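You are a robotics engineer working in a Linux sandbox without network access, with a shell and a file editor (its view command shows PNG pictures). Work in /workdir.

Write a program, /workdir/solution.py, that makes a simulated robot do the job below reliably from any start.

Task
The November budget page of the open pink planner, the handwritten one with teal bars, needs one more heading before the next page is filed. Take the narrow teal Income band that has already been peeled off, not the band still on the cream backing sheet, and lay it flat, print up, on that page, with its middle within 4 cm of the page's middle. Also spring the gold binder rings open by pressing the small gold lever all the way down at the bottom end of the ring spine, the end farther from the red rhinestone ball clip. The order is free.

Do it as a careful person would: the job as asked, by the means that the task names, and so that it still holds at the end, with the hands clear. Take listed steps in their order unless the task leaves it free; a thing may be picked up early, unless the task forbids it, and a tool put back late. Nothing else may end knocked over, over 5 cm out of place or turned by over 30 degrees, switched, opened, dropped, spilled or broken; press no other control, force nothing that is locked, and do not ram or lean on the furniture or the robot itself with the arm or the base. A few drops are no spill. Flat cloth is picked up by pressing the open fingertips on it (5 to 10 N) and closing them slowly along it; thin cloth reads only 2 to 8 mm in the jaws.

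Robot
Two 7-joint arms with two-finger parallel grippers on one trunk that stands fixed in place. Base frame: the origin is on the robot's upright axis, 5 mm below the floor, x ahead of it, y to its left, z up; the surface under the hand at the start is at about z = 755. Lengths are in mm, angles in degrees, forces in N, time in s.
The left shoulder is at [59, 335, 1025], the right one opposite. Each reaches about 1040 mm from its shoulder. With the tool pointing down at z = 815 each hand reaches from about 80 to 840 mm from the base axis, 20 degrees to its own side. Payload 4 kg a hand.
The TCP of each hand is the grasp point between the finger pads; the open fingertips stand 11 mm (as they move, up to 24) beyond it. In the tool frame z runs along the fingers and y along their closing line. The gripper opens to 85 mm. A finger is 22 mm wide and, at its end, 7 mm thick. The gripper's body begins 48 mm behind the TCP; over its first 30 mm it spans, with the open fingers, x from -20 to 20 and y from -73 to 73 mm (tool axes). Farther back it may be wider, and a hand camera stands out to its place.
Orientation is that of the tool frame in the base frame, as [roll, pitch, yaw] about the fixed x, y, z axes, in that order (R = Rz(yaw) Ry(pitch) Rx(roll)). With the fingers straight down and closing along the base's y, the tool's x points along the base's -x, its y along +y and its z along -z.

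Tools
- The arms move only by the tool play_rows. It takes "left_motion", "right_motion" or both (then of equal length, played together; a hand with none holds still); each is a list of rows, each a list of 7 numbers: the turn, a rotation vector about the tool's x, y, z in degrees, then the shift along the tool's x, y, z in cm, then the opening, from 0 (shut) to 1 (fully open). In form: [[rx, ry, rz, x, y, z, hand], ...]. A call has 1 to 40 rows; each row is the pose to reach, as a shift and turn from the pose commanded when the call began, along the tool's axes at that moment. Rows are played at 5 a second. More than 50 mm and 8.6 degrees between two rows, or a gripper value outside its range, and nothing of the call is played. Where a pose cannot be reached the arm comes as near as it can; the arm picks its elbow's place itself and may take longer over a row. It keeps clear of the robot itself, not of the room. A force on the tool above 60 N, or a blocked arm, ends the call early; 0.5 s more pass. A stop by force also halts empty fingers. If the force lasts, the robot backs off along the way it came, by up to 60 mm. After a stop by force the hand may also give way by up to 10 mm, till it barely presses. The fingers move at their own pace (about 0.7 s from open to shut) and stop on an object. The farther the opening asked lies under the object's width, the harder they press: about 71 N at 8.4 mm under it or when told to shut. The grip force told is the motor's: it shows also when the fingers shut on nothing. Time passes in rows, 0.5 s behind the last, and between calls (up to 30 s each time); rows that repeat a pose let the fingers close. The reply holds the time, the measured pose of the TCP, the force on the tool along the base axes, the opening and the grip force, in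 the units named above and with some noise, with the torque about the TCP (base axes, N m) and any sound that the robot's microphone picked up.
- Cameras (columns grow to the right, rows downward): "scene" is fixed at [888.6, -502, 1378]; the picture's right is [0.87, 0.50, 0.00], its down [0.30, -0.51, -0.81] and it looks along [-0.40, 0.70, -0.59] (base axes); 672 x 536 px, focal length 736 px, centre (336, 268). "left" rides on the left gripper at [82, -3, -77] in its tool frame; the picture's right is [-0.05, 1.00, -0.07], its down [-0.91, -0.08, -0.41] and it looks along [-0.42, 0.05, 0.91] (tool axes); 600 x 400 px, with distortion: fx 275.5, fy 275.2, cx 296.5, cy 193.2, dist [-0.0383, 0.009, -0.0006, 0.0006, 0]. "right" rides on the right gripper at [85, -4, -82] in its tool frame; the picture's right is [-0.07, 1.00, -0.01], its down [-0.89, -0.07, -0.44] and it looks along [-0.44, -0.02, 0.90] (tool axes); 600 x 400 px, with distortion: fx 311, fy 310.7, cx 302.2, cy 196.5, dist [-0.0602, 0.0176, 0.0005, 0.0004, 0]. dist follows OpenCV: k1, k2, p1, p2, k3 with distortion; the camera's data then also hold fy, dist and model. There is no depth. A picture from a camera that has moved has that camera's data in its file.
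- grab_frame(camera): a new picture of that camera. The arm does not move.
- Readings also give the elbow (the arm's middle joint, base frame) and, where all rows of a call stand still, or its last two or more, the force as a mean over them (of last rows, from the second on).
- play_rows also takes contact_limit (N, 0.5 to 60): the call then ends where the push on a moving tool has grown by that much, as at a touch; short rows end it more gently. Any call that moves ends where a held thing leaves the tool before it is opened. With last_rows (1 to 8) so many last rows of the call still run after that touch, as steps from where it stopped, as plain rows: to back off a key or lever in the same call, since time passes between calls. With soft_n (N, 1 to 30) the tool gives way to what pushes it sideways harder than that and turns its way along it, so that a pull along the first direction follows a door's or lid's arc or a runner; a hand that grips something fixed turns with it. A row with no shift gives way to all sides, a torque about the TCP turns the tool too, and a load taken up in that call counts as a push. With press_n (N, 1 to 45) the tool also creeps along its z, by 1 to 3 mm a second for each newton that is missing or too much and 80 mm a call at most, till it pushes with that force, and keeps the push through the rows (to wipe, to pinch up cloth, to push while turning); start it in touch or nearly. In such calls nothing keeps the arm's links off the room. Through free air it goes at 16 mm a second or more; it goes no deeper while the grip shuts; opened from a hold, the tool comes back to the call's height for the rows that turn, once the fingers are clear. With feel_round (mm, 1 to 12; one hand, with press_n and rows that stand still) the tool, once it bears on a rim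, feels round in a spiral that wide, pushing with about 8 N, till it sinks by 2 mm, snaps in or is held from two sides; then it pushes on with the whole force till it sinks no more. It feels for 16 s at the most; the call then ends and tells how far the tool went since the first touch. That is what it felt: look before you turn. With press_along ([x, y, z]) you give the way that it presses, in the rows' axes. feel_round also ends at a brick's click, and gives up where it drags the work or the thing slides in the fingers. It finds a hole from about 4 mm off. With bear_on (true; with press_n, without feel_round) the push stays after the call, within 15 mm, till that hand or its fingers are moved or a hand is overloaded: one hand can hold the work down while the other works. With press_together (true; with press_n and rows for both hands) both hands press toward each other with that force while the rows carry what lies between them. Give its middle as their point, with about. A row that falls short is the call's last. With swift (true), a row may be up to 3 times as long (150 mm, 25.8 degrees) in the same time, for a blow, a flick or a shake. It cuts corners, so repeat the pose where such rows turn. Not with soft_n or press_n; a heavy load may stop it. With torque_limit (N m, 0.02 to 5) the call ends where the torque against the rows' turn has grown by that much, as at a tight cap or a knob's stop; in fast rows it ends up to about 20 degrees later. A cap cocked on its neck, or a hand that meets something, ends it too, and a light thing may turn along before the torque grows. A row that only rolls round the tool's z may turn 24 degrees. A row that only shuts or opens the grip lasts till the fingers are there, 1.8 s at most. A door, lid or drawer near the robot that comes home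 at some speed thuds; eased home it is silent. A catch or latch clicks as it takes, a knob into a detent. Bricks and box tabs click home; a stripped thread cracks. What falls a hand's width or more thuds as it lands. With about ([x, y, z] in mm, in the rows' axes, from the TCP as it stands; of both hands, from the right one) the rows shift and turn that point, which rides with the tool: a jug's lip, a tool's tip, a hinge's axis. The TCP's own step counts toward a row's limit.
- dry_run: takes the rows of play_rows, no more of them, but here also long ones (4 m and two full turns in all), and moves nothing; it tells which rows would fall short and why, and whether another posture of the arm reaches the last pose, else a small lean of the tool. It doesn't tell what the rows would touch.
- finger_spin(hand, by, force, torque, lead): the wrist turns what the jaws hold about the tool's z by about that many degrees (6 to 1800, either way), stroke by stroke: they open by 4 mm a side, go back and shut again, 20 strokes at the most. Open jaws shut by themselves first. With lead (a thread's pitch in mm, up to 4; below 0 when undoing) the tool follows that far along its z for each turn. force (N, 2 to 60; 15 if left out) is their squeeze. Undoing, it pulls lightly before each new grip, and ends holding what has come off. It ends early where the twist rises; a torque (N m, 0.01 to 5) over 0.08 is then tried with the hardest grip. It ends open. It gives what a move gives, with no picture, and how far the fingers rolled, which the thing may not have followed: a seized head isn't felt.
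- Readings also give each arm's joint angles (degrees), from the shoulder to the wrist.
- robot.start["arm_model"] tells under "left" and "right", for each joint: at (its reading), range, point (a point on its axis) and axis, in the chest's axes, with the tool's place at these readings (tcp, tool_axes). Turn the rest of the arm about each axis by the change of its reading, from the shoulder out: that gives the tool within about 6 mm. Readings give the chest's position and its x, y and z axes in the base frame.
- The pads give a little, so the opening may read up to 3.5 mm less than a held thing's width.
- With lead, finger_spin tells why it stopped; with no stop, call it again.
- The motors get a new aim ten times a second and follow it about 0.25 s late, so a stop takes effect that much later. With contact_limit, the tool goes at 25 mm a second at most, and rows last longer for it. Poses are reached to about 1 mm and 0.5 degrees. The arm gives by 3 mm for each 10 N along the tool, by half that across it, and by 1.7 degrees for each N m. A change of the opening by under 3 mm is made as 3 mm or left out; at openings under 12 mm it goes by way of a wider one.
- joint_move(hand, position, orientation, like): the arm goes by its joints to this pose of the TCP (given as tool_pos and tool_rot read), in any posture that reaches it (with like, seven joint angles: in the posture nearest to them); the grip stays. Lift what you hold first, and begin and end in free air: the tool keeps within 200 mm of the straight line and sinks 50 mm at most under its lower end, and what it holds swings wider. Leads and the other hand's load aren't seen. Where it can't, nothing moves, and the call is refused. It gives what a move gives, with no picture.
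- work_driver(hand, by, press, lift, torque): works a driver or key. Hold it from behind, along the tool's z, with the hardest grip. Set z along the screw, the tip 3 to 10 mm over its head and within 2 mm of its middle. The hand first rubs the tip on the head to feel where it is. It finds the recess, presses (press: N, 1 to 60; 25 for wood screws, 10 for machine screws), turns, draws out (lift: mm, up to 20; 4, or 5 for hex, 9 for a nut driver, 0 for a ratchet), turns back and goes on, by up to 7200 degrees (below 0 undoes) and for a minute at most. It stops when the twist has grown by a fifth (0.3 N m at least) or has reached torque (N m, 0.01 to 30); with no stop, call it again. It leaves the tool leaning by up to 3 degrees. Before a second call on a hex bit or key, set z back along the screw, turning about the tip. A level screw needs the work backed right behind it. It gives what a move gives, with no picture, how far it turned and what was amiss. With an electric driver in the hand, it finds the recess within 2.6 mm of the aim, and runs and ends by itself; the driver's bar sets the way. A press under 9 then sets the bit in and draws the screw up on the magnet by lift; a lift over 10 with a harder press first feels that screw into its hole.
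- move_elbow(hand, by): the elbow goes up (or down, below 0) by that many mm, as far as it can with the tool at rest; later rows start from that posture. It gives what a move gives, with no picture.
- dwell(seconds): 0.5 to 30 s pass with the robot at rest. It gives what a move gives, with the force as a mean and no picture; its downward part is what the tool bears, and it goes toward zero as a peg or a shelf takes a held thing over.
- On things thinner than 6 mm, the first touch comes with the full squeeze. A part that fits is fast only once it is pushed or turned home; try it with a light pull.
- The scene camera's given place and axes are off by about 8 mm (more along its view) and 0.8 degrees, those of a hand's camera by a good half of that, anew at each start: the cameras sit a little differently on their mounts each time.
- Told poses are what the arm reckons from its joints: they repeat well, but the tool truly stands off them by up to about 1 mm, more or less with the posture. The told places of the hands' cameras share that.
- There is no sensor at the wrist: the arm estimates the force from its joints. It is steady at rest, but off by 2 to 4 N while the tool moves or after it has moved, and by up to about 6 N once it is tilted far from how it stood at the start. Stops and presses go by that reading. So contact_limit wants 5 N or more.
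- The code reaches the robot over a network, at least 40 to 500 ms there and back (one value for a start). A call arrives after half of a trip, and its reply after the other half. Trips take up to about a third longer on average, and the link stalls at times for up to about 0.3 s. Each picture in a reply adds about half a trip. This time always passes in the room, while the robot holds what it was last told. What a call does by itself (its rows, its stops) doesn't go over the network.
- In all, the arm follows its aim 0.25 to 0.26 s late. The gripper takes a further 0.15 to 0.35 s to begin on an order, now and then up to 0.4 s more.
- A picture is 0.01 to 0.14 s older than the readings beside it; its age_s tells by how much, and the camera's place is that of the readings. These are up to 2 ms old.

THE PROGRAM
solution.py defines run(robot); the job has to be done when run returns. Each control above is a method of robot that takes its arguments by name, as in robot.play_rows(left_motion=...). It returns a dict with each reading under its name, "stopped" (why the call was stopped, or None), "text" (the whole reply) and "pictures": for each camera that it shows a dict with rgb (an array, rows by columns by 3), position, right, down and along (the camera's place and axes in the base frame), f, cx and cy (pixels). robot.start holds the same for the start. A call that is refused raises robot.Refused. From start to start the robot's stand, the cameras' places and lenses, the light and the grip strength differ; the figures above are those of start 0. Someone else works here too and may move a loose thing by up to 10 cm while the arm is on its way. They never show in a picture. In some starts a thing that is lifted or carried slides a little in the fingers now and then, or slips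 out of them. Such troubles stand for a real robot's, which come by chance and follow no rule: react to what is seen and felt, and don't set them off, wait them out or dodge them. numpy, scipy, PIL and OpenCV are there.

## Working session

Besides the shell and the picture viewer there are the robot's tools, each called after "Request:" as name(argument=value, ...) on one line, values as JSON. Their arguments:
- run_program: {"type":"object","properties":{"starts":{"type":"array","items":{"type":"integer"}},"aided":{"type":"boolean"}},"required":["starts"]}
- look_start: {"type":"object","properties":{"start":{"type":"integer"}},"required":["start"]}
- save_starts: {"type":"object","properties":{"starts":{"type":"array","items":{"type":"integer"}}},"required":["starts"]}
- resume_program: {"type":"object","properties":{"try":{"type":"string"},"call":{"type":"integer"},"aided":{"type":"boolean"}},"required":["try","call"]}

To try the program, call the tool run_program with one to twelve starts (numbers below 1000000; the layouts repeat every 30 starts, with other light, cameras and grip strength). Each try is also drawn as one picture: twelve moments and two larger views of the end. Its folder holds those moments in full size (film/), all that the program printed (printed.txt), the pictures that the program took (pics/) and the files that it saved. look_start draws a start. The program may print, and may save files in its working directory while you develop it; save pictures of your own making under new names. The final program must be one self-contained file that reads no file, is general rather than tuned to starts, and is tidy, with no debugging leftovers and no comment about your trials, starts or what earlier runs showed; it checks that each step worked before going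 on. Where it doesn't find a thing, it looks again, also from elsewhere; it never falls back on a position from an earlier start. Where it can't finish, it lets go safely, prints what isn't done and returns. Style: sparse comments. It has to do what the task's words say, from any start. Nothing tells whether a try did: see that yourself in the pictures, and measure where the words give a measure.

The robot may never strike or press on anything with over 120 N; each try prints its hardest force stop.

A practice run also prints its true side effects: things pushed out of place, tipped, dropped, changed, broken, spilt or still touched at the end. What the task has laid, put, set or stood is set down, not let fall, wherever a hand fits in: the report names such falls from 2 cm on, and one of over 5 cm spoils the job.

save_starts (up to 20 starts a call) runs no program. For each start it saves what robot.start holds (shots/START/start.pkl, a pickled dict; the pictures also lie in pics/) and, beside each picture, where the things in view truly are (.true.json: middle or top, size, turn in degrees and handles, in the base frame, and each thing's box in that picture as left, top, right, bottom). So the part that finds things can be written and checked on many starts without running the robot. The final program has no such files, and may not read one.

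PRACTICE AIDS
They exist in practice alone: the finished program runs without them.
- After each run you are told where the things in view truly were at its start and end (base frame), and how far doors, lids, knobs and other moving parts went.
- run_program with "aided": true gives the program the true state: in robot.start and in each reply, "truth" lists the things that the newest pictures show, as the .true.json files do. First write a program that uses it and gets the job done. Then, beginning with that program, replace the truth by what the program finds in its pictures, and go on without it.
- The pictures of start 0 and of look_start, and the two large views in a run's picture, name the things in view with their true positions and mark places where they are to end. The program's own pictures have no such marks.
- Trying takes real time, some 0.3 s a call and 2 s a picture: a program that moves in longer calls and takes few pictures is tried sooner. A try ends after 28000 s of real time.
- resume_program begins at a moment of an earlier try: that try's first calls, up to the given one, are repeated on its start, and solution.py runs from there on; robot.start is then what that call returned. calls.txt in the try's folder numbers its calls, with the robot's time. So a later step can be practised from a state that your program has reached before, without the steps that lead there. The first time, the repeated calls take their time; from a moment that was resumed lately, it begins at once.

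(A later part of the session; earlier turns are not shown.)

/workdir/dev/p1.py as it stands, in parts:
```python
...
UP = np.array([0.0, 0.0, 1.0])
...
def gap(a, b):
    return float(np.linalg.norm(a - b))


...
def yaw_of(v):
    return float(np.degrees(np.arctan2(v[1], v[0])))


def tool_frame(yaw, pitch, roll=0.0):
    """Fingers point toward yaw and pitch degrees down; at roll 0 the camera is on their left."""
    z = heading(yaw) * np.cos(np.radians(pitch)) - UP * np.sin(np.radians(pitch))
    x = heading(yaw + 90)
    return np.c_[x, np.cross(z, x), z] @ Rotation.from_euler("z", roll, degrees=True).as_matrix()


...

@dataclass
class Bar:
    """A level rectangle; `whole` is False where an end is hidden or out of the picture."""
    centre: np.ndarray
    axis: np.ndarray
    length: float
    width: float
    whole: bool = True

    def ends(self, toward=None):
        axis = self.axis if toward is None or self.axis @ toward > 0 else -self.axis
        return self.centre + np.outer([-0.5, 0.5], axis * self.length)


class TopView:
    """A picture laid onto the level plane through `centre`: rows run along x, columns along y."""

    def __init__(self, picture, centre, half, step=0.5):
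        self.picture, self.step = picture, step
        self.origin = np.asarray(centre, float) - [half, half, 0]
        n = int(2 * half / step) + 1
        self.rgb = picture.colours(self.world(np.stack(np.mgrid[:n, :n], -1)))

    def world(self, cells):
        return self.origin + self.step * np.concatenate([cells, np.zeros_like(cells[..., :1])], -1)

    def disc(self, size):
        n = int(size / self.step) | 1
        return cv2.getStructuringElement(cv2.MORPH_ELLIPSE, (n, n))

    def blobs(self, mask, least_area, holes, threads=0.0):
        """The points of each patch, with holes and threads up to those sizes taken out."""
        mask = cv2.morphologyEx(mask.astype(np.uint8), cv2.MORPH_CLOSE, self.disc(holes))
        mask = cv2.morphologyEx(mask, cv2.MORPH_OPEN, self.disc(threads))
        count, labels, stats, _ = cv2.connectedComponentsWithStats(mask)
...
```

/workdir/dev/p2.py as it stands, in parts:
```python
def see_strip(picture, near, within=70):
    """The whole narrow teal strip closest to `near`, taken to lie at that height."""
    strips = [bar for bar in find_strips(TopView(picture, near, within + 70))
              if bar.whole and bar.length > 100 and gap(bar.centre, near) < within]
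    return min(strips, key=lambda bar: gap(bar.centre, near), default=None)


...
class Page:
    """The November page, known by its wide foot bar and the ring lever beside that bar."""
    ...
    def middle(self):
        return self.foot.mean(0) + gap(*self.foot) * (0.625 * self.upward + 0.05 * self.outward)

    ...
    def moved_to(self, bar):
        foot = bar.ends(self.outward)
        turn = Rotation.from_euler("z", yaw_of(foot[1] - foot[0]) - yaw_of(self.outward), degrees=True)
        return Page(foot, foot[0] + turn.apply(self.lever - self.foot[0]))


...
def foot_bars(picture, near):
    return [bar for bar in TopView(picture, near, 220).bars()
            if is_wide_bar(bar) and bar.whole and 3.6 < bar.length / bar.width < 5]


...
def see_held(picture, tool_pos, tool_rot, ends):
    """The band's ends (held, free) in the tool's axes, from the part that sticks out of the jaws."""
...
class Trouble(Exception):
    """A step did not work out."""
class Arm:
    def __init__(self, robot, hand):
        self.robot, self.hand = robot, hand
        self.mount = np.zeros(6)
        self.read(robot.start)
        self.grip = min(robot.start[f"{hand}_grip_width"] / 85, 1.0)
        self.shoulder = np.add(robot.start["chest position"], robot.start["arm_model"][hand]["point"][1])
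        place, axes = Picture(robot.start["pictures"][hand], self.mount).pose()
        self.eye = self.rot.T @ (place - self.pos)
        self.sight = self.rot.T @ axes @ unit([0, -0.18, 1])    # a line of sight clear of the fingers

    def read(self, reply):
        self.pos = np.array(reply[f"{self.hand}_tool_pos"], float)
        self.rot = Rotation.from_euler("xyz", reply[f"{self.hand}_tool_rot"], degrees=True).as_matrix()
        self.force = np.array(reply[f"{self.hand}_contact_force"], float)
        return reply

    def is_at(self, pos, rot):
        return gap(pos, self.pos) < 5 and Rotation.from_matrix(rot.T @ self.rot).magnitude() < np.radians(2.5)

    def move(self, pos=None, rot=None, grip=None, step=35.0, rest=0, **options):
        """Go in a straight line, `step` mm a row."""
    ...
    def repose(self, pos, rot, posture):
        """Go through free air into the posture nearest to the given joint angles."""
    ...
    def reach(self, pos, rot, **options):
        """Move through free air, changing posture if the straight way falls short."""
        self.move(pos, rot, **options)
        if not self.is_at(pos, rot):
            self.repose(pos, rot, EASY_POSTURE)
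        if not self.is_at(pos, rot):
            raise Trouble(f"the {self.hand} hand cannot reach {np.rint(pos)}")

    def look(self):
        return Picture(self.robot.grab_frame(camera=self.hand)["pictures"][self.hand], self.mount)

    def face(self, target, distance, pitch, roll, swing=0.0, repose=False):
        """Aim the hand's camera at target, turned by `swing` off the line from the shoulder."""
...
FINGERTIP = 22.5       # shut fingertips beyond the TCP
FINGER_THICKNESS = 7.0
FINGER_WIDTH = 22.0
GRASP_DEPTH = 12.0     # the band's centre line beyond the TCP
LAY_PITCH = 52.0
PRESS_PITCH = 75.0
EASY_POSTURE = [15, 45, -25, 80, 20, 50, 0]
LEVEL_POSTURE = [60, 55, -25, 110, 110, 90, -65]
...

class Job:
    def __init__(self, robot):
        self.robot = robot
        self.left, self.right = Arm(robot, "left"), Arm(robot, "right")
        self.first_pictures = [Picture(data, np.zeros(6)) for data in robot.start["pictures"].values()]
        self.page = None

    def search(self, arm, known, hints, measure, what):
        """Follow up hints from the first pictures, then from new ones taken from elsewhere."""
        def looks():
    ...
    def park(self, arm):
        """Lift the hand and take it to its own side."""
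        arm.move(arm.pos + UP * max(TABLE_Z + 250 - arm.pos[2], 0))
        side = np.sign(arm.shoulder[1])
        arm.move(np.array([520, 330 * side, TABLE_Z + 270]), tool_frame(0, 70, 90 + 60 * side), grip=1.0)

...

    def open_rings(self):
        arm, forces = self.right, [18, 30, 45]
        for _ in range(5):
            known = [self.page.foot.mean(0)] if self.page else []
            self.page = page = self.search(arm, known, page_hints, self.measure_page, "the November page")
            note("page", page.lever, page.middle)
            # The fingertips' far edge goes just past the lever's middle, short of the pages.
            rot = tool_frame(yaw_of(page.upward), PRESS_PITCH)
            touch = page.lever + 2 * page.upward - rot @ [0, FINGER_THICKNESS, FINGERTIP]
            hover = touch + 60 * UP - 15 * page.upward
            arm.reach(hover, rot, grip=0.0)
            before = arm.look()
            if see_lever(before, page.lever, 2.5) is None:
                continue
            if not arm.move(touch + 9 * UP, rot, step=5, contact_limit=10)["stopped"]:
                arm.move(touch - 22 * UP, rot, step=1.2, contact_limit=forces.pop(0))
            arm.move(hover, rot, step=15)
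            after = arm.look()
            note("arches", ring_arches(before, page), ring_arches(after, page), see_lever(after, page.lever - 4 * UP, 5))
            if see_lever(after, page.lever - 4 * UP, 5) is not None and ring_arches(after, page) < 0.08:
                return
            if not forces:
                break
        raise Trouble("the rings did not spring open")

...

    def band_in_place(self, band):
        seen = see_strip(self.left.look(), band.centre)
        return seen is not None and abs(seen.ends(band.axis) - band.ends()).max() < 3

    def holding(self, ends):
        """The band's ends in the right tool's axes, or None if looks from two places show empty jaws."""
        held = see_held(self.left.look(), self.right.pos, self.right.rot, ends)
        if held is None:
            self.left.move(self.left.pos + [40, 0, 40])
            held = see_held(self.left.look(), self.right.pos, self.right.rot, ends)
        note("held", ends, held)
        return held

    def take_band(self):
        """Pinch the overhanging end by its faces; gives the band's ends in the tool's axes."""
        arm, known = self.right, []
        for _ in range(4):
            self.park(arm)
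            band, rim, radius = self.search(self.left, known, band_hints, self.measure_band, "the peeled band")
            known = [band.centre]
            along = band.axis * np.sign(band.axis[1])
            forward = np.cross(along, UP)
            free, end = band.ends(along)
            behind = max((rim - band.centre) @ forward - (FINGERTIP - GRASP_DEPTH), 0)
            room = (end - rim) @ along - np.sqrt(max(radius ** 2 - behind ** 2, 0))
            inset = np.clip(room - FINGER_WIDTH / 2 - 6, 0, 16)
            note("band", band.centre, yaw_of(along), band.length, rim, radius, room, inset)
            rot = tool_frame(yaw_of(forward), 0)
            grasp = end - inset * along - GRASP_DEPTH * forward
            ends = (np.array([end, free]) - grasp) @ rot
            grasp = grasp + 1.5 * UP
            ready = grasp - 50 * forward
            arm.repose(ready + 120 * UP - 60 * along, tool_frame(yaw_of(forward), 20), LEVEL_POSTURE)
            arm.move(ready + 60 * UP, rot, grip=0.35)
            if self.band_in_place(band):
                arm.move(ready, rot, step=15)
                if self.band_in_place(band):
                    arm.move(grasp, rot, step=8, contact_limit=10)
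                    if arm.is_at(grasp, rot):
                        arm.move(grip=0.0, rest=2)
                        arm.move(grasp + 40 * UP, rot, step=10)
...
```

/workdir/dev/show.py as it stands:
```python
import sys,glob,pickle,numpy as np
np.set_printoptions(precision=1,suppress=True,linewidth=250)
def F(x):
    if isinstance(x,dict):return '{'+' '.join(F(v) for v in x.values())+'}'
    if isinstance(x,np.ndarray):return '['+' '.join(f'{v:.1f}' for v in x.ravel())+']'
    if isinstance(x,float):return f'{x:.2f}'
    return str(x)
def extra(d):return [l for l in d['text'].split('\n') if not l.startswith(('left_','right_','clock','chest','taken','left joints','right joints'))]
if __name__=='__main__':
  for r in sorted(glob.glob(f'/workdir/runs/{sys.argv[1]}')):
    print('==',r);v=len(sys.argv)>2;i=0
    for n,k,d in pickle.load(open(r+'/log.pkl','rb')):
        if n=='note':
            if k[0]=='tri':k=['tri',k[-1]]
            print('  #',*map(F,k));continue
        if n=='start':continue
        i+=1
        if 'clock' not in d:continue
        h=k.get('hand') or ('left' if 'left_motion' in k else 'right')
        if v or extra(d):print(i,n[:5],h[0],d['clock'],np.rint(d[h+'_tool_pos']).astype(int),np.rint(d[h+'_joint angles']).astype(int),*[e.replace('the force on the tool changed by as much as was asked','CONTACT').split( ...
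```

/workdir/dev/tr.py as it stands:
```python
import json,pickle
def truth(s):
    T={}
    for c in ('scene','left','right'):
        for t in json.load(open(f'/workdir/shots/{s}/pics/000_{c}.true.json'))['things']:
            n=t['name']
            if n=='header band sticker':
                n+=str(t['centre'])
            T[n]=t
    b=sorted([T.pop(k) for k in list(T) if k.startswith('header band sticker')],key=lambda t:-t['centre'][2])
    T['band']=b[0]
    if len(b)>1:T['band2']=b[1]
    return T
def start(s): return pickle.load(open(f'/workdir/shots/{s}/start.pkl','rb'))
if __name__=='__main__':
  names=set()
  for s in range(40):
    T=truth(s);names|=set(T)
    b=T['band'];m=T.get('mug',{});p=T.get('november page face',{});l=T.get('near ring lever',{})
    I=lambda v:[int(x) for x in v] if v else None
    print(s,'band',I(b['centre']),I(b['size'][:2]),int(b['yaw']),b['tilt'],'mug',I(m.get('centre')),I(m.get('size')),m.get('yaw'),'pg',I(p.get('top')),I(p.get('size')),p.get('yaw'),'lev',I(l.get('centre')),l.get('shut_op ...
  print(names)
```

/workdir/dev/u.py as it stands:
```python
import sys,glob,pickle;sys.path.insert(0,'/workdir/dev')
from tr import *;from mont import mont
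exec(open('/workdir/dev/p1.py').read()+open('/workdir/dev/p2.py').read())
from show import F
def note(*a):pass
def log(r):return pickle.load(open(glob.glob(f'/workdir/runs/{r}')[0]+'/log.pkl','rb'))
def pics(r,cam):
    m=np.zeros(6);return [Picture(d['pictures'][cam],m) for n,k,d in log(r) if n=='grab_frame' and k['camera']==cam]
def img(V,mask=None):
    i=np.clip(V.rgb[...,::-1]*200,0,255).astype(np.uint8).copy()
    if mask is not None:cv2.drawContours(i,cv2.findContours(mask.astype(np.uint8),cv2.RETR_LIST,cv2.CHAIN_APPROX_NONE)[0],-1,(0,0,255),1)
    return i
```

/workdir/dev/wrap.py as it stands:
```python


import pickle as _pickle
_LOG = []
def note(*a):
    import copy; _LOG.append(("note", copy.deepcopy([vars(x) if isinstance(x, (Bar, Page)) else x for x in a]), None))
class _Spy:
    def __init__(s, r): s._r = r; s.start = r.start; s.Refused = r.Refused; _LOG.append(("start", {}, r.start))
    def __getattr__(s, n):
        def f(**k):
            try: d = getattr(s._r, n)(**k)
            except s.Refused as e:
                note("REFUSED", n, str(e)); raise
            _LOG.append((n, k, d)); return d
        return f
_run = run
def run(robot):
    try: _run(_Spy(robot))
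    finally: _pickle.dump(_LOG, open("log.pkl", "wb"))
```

View /workdir/dev/a.png

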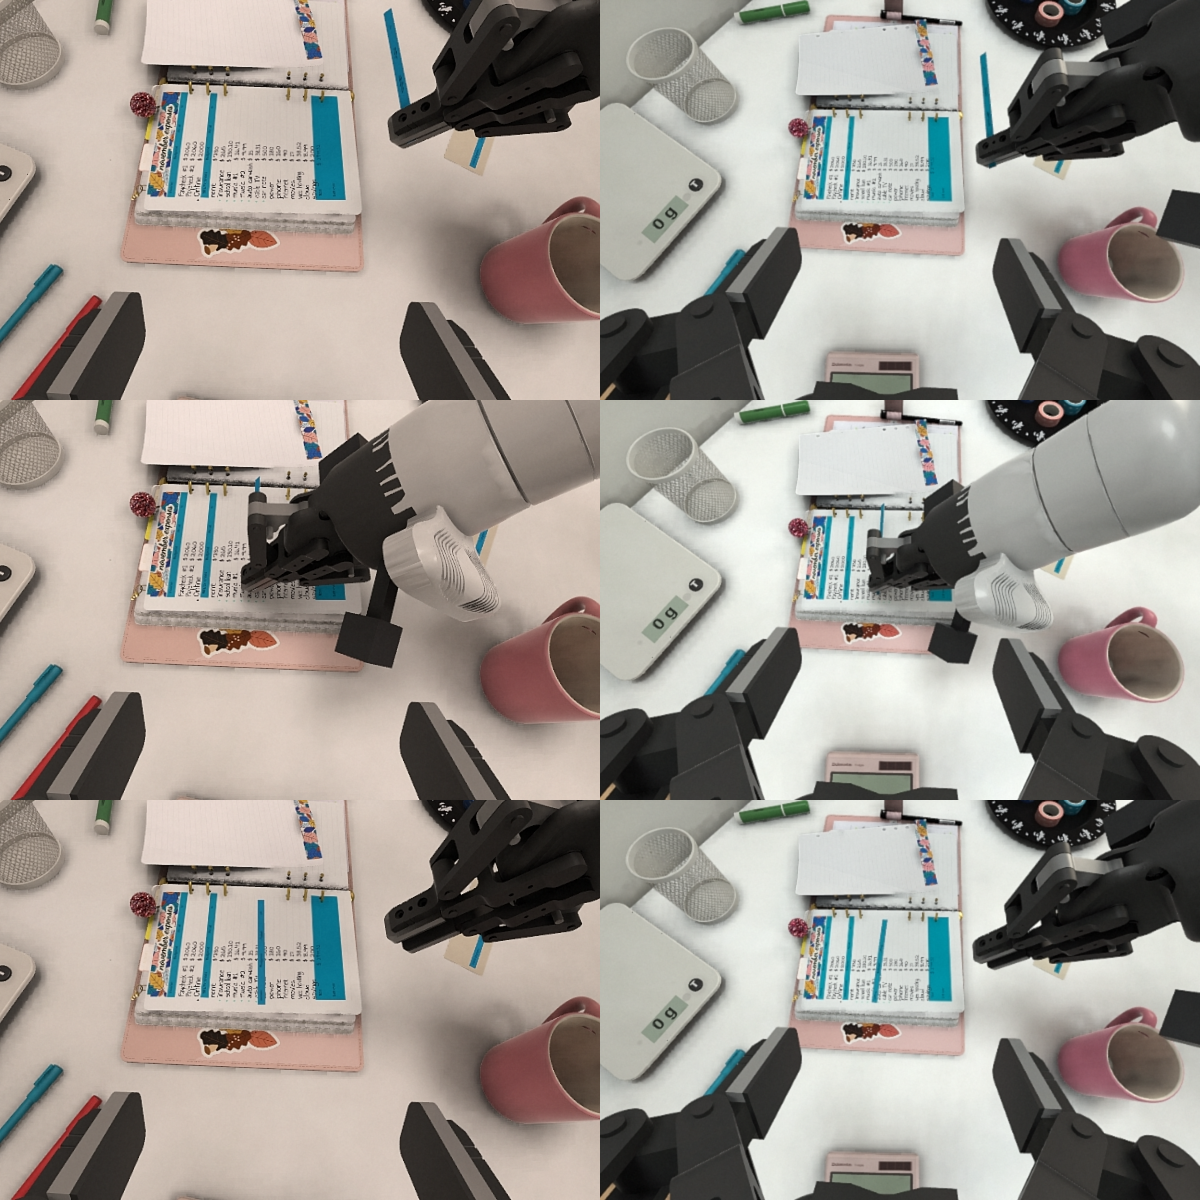

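```bash
cd /workdir/dev; cp p2.py p2_old.py; python3 - <<'E'
s=open('p2.py').read()
a=s.index("    def band_in_place(self")
s=s[:a]+'''    def band_in_place(self, band):
        seen = see_strip(self.left.look(), band.centre)
        return seen is not None and abs(seen.ends(band.axis) - band.ends()).max() < 3

    def holding(self, ends):
        """The band's ends in the right tool's axes, or None if it shows from neither of two places."""
        held = see_held(self.left.look(), self.right.pos, self.right.rot, ends)
        if held is None:
            self.left.move(self.left.pos + [40, 0, 40])
            held = see_held(self.left.look(), self.right.pos, self.right.rot, ends)
        note("held", ends, held)
        return held

    def take_band(self):
        """Pinch the end that overhangs the mug by its faces, and lift it."""
        arm, known = self.right, []
        for _ in range(4):
            self.park(arm)
            band, rim, radius = self.search(self.left, known, band_hints, self.measure_band, "the peeled band")
            known = [band.centre]
            pinch = plan_pinch(band, rim, radius)
            ready = pinch.pos - 50 * pinch.rot[:, 2]
            arm.repose(ready + 120 * UP - 60 * pinch.rot[:, 0], tool_frame(yaw_of(pinch.rot[:, 2]), 20), LEVEL_POSTURE)
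            arm.move(ready + 60 * UP, pinch.rot, grip=PINCH_OPENING)
            if self.band_in_place(band):
                arm.move(ready, pinch.rot, step=15)
                if self.band_in_place(band) and self.lift(pinch):
                    return
                arm.move(ready, pinch.rot, step=8)
                arm.move(ready + 60 * UP, pinch.rot, step=15)
            self.park(self.left)
        raise Trouble("the band could not be taken")

    def lift(self, pinch):
        arm = self.right
        arm.move(pinch.pos, pinch.rot, step=8, contact_limit=10)
        if not arm.is_at(pinch.pos, pinch.rot):
            return False
        arm.move(grip=0.0, rest=2)
        self.pinch = pinch
        arm.move(pinch.pos + 40 * UP, pinch.rot, step=10)
        held = self.holding(pinch.ends)
        # A band left on the rim shows, too, but by parallax its free end seems much nearer.
        if held is None or abs(held[1, 0] - pinch.ends[1, 0]) > 20:
            self.put_back()
            return False
        pinch.ends = held
        return True

    def put_back(self):
        """Open the jaws only down at the rim, so that a band in them cannot fall."""
        arm, pinch = self.right, self.pinch
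        if gap(arm.pos, pinch.pos) > 50:
            arm.move(np.r_[arm.pos[:2], pinch.pos[2] + CARRY_HEIGHT])
            arm.move(pinch.pos + CARRY_HEIGHT * UP, pinch.rot)
        arm.move(pinch.pos, pinch.rot, step=8, contact_limit=10)
        arm.move(grip=PINCH_OPENING, rest=2)
        self.pinch = None
        arm.move(arm.pos - 50 * pinch.rot[:, 2], step=8)

    def watch_page(self, near):
        """Look across the page from its outer edge; gives it as it lies now."""
        page = self.page
        near = np.r_[near[:2], page.middle[2]]
        target = near + 45 * page.upward + 30 * UP
        self.left.face(target, 340, 45, 90, yaw_of(-page.outward) - yaw_of(target - self.left.shoulder))
        bars = foot_bars(self.left.look(), near)
        return page.moved_to(min(bars, key=lambda bar: gap(bar.centre, near))) if bars else None

    def carry_band(self):
        """Bring the band level before the page; False if it was lost on the way."""
        arm, pinch = self.right, self.pinch
        stops = arm.stops
        self.find_page(self.left, self.watch_page)
        arm.move(pinch.pos + CARRY_HEIGHT * UP, step=20)
        for _ in range(4):
            pos, rot = plan_laying(self.page, pinch.ends)
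            arm.reach(pos + 120 * UP - 110 * self.page.upward, rot)
            self.find_page(self.left, self.watch_page)
            held = self.holding(pinch.ends)
            if held is not None:
                pinch.ends = held
            elif arm.stops > stops:
                self.pinch = None
                return False
            if gap(plan_laying(self.page, pinch.ends)[0], pos) < 10:
                return True
        raise Trouble("the band or the page keeps shifting")

    def lay_band(self):
        """Lower the fingertips onto the page, let the band slide off them, and draw back."""
        arm, page = self.right, self.page
        pos, rot = plan_laying(page, self.pinch.ends)
        arm.move(pos + 23 * UP, rot, step=20)
        for limit in (6, 9, 12):
            arm.move(pos - 10 * UP, rot, step=1.5, contact_limit=limit)
            note("down", arm.pos - pos, arm.force)
            if gap(arm.pos[:2], pos[:2]) < 10 and arm.pos[2] < pos[2] + 6:
                break
            arm.move(arm.pos + 3 * UP)
        else:
            raise Trouble("the fingers do not get down to the page")
        arm.move(arm.pos + 3 * UP)
        arm.move(grip=0.16, rest=3)
        self.pinch = None
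        arm.move(arm.pos - 25 * page.upward + 5 * UP, step=5)
        arm.move(pos + 120 * UP - 110 * page.upward, rot)

    def band_on_page(self):
        """Its back is white, so a whole teal strip lies print up. The page's own bars are farther out."""
        self.find_page(self.left, self.watch_page)
        band = see_strip(self.left.look(), self.page.middle, 35)
        if band is None:
            self.park(self.right)
            self.left.face(self.page.middle, 260, 70, 90)
            band = see_strip(self.left.look(), self.page.middle, 35)
        note("laid", band)
        return band is not None

    def place_band(self):
        if self.page is None:
            raise Trouble("the November page was not found")
        for _ in range(3):
            self.take_band()
            if self.carry_band():
                self.lay_band()
            if self.band_on_page():
                return
            self.park(self.left)
        raise Trouble("it did not come to lie there")

    def clear_hands(self):
        self.park(self.left)
        if self.pinch:
            self.put_back()
        self.park(self.right)


def run(robot):
    job = Job(robot)
    for step, what in [(job.open_rings, "opening the rings"), (job.place_band, "laying the band on the page"),
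                       (job.clear_hands, "clearing the hands")]:
        try:
            step()
        except (Trouble, robot.Refused) as why:
            print(f"Not done: {what} ({why})")
        else:
            print(f"Done: {what}")
'''
s=s.replace('''        self.page = None

    def search''','''        self.page = None
        self.pinch = None      # set while the right jaws may hold the band

    def search''')
s=s.replace('''    def open_rings(self):
        arm, forces = self.right, [18, 30, 45]
        for _ in range(5):
            known = [self.page.foot.mean(0)] if self.page else []
            self.page = page = self.search(arm, known, page_hints, self.measure_page, "the November page")
''','''    def find_page(self, arm, measure):
        known = [self.page.foot.mean(0)] if self.page else []
        self.page = self.search(arm, known, page_hints, measure, "the November page")
        return self.page

    def open_rings(self):
        arm, forces = self.right, [18, 30, 45]
        for _ in range(5):
            page = self.find_page(arm, self.measure_page)
''')
s=s.replace('''LAY_PITCH = 52.0
''','''PINCH_OPENING = 0.35
CARRY_HEIGHT = 115.0   # over the rim, for the gripper's body to clear the mug
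LAY_PITCH = 52.0
''')
s=s.replace('''class Job:
''','''@dataclass
class Pinch:
    """The tool's pose at the rim, and the band's ends (held, free) in the tool's axes."""
    pos: np.ndarray
    rot: np.ndarray
    ends: np.ndarray


def plan_pinch(band, rim, radius):
    """Level fingers across the band's left end, as far in as the mug leaves room."""
    along = band.axis * np.sign(band.axis[1])
    forward = np.cross(along, UP)
    free, end = band.ends(along)
    behind = max((rim - band.centre) @ forward - (FINGERTIP - GRASP_DEPTH), 0)
    room = (end - rim) @ along - np.sqrt(max(radius ** 2 - behind ** 2, 0))
    inset = np.clip(room - FINGER_WIDTH / 2 - 6, 0, 16)
    note("band", band.centre, yaw_of(along), band.length, rim, radius, room, inset)
    rot = tool_frame(yaw_of(forward), 0)
    pos = end - inset * along - GRASP_DEPTH * forward
    return Pinch(pos + 1.5 * UP, rot, (np.array([end, free]) - pos) @ rot)


def plan_laying(page, ends):
    """The tool's pose with its fingertips on the page and the band level over the page's middle."""
    x, _, z = ends[0] - ends[1]
    skew = np.clip(np.degrees(np.arctan2(z, x)), -25, 25)
    rot = tool_frame(yaw_of(page.upward), LAY_PITCH) @ Rotation.from_euler("y", skew, degrees=True).as_matrix()
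    pos = page.middle - 2 * page.upward - rot @ ends.mean(0)
    pos[2] = page.middle[2] + abs(rot[2]) @ [FINGER_WIDTH / 2, FINGER_THICKNESS, FINGERTIP]
    return pos, rot


class Job:
''')
s=s.replace('''        self.mount = np.zeros(6)
        self.read''','''        self.mount = np.zeros(6)
        self.stops = 0
        self.read''')
s=s.replace('''        self.force = np.array(reply[f"{self.hand}_contact_force"], float)
''','''        self.stops += bool(reply.get("stopped"))
''')
s=s.replace('note("down", arm.pos - pos, arm.force)','note("down", arm.pos - pos)')
open('p2.py','w').write(s)
E
python3 - <<'E'
import sys;sys.path.insert(0,'/workdir/dev')
from u import *
pg=Page(np.array([[680,0,760.],[620,100,760]]),np.array([666,-31,757.]))
for e in (np.array([[13,0,12.],[-110,0,12]]),np.array([[13,0,10.],[-108,0,32]])):
    pos,rot=plan_laying(pg,e);print(pg.middle,pos,pos+e@rot.T)
E
cd ..; cat dev/p1.py dev/p2.py dev/wrap.py > solution.py; python3 -m pyflakes solution.py 2>&1 | head
```

```text
[709.5  92.5 760. ] [676.5 129.3 782. ] [[676.1 144.2 772.6]
 [739.4  38.7 772.6]]
[709.5  92.5 760. ] [675.4 130.9 783.3] [[676.1 144.2 773.7]
 [739.4  38.7 773.7]]
python3.13: No module named pyflakes
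```

```bash
cd /workdir/dev; python3 - <<'E'
s=open('p2.py').read()
s=s.replace("        stops = arm.stops\n","        stops = arm.stops + self.left.stops\n").replace("elif arm.stops > stops:","elif arm.stops + self.left.stops > stops:")
open('p2.py','w').write(s)
E
cd ..; cat dev/p1.py dev/p2.py dev/wrap.py > solution.py
cat > dev/t6.py <<'E'
from u import *
from show import extra
for r in sorted(glob.glob(f'/workdir/runs/{sys.argv[1]}')):
    L=pickle.load(open(r+'/log.pkl','rb'));N=lambda w:[k for n,k,d in L if n=='note' and k[0]==w]
    ex=[e[:90] for n,k,d in L if n not in('note','start') and 'clock' in d for e in extra(d) if 'changed by as much' not in e and 'heard: click' not in e]
    f=lambda h:'None' if h is None else F(h[1][[0,2]])
    print(r.split('/')[-1],'arch',*[f'{k[1]:.2f}/{k[2]:.2f}' for k in N('arches')],'room',*[f'{k[6]:.0f}' for k in N('band')],'held',*[f(k[2]) for k in N('held')],'dn',*[F(k[1][2]) for k in N('down')],'laid',*[k[1] and F(k[1]['length']) for k in N('laid')],ex,N('refused'),open(r+'/printed.txt').read().count('Done'))
E
```

```text
(no output)
```

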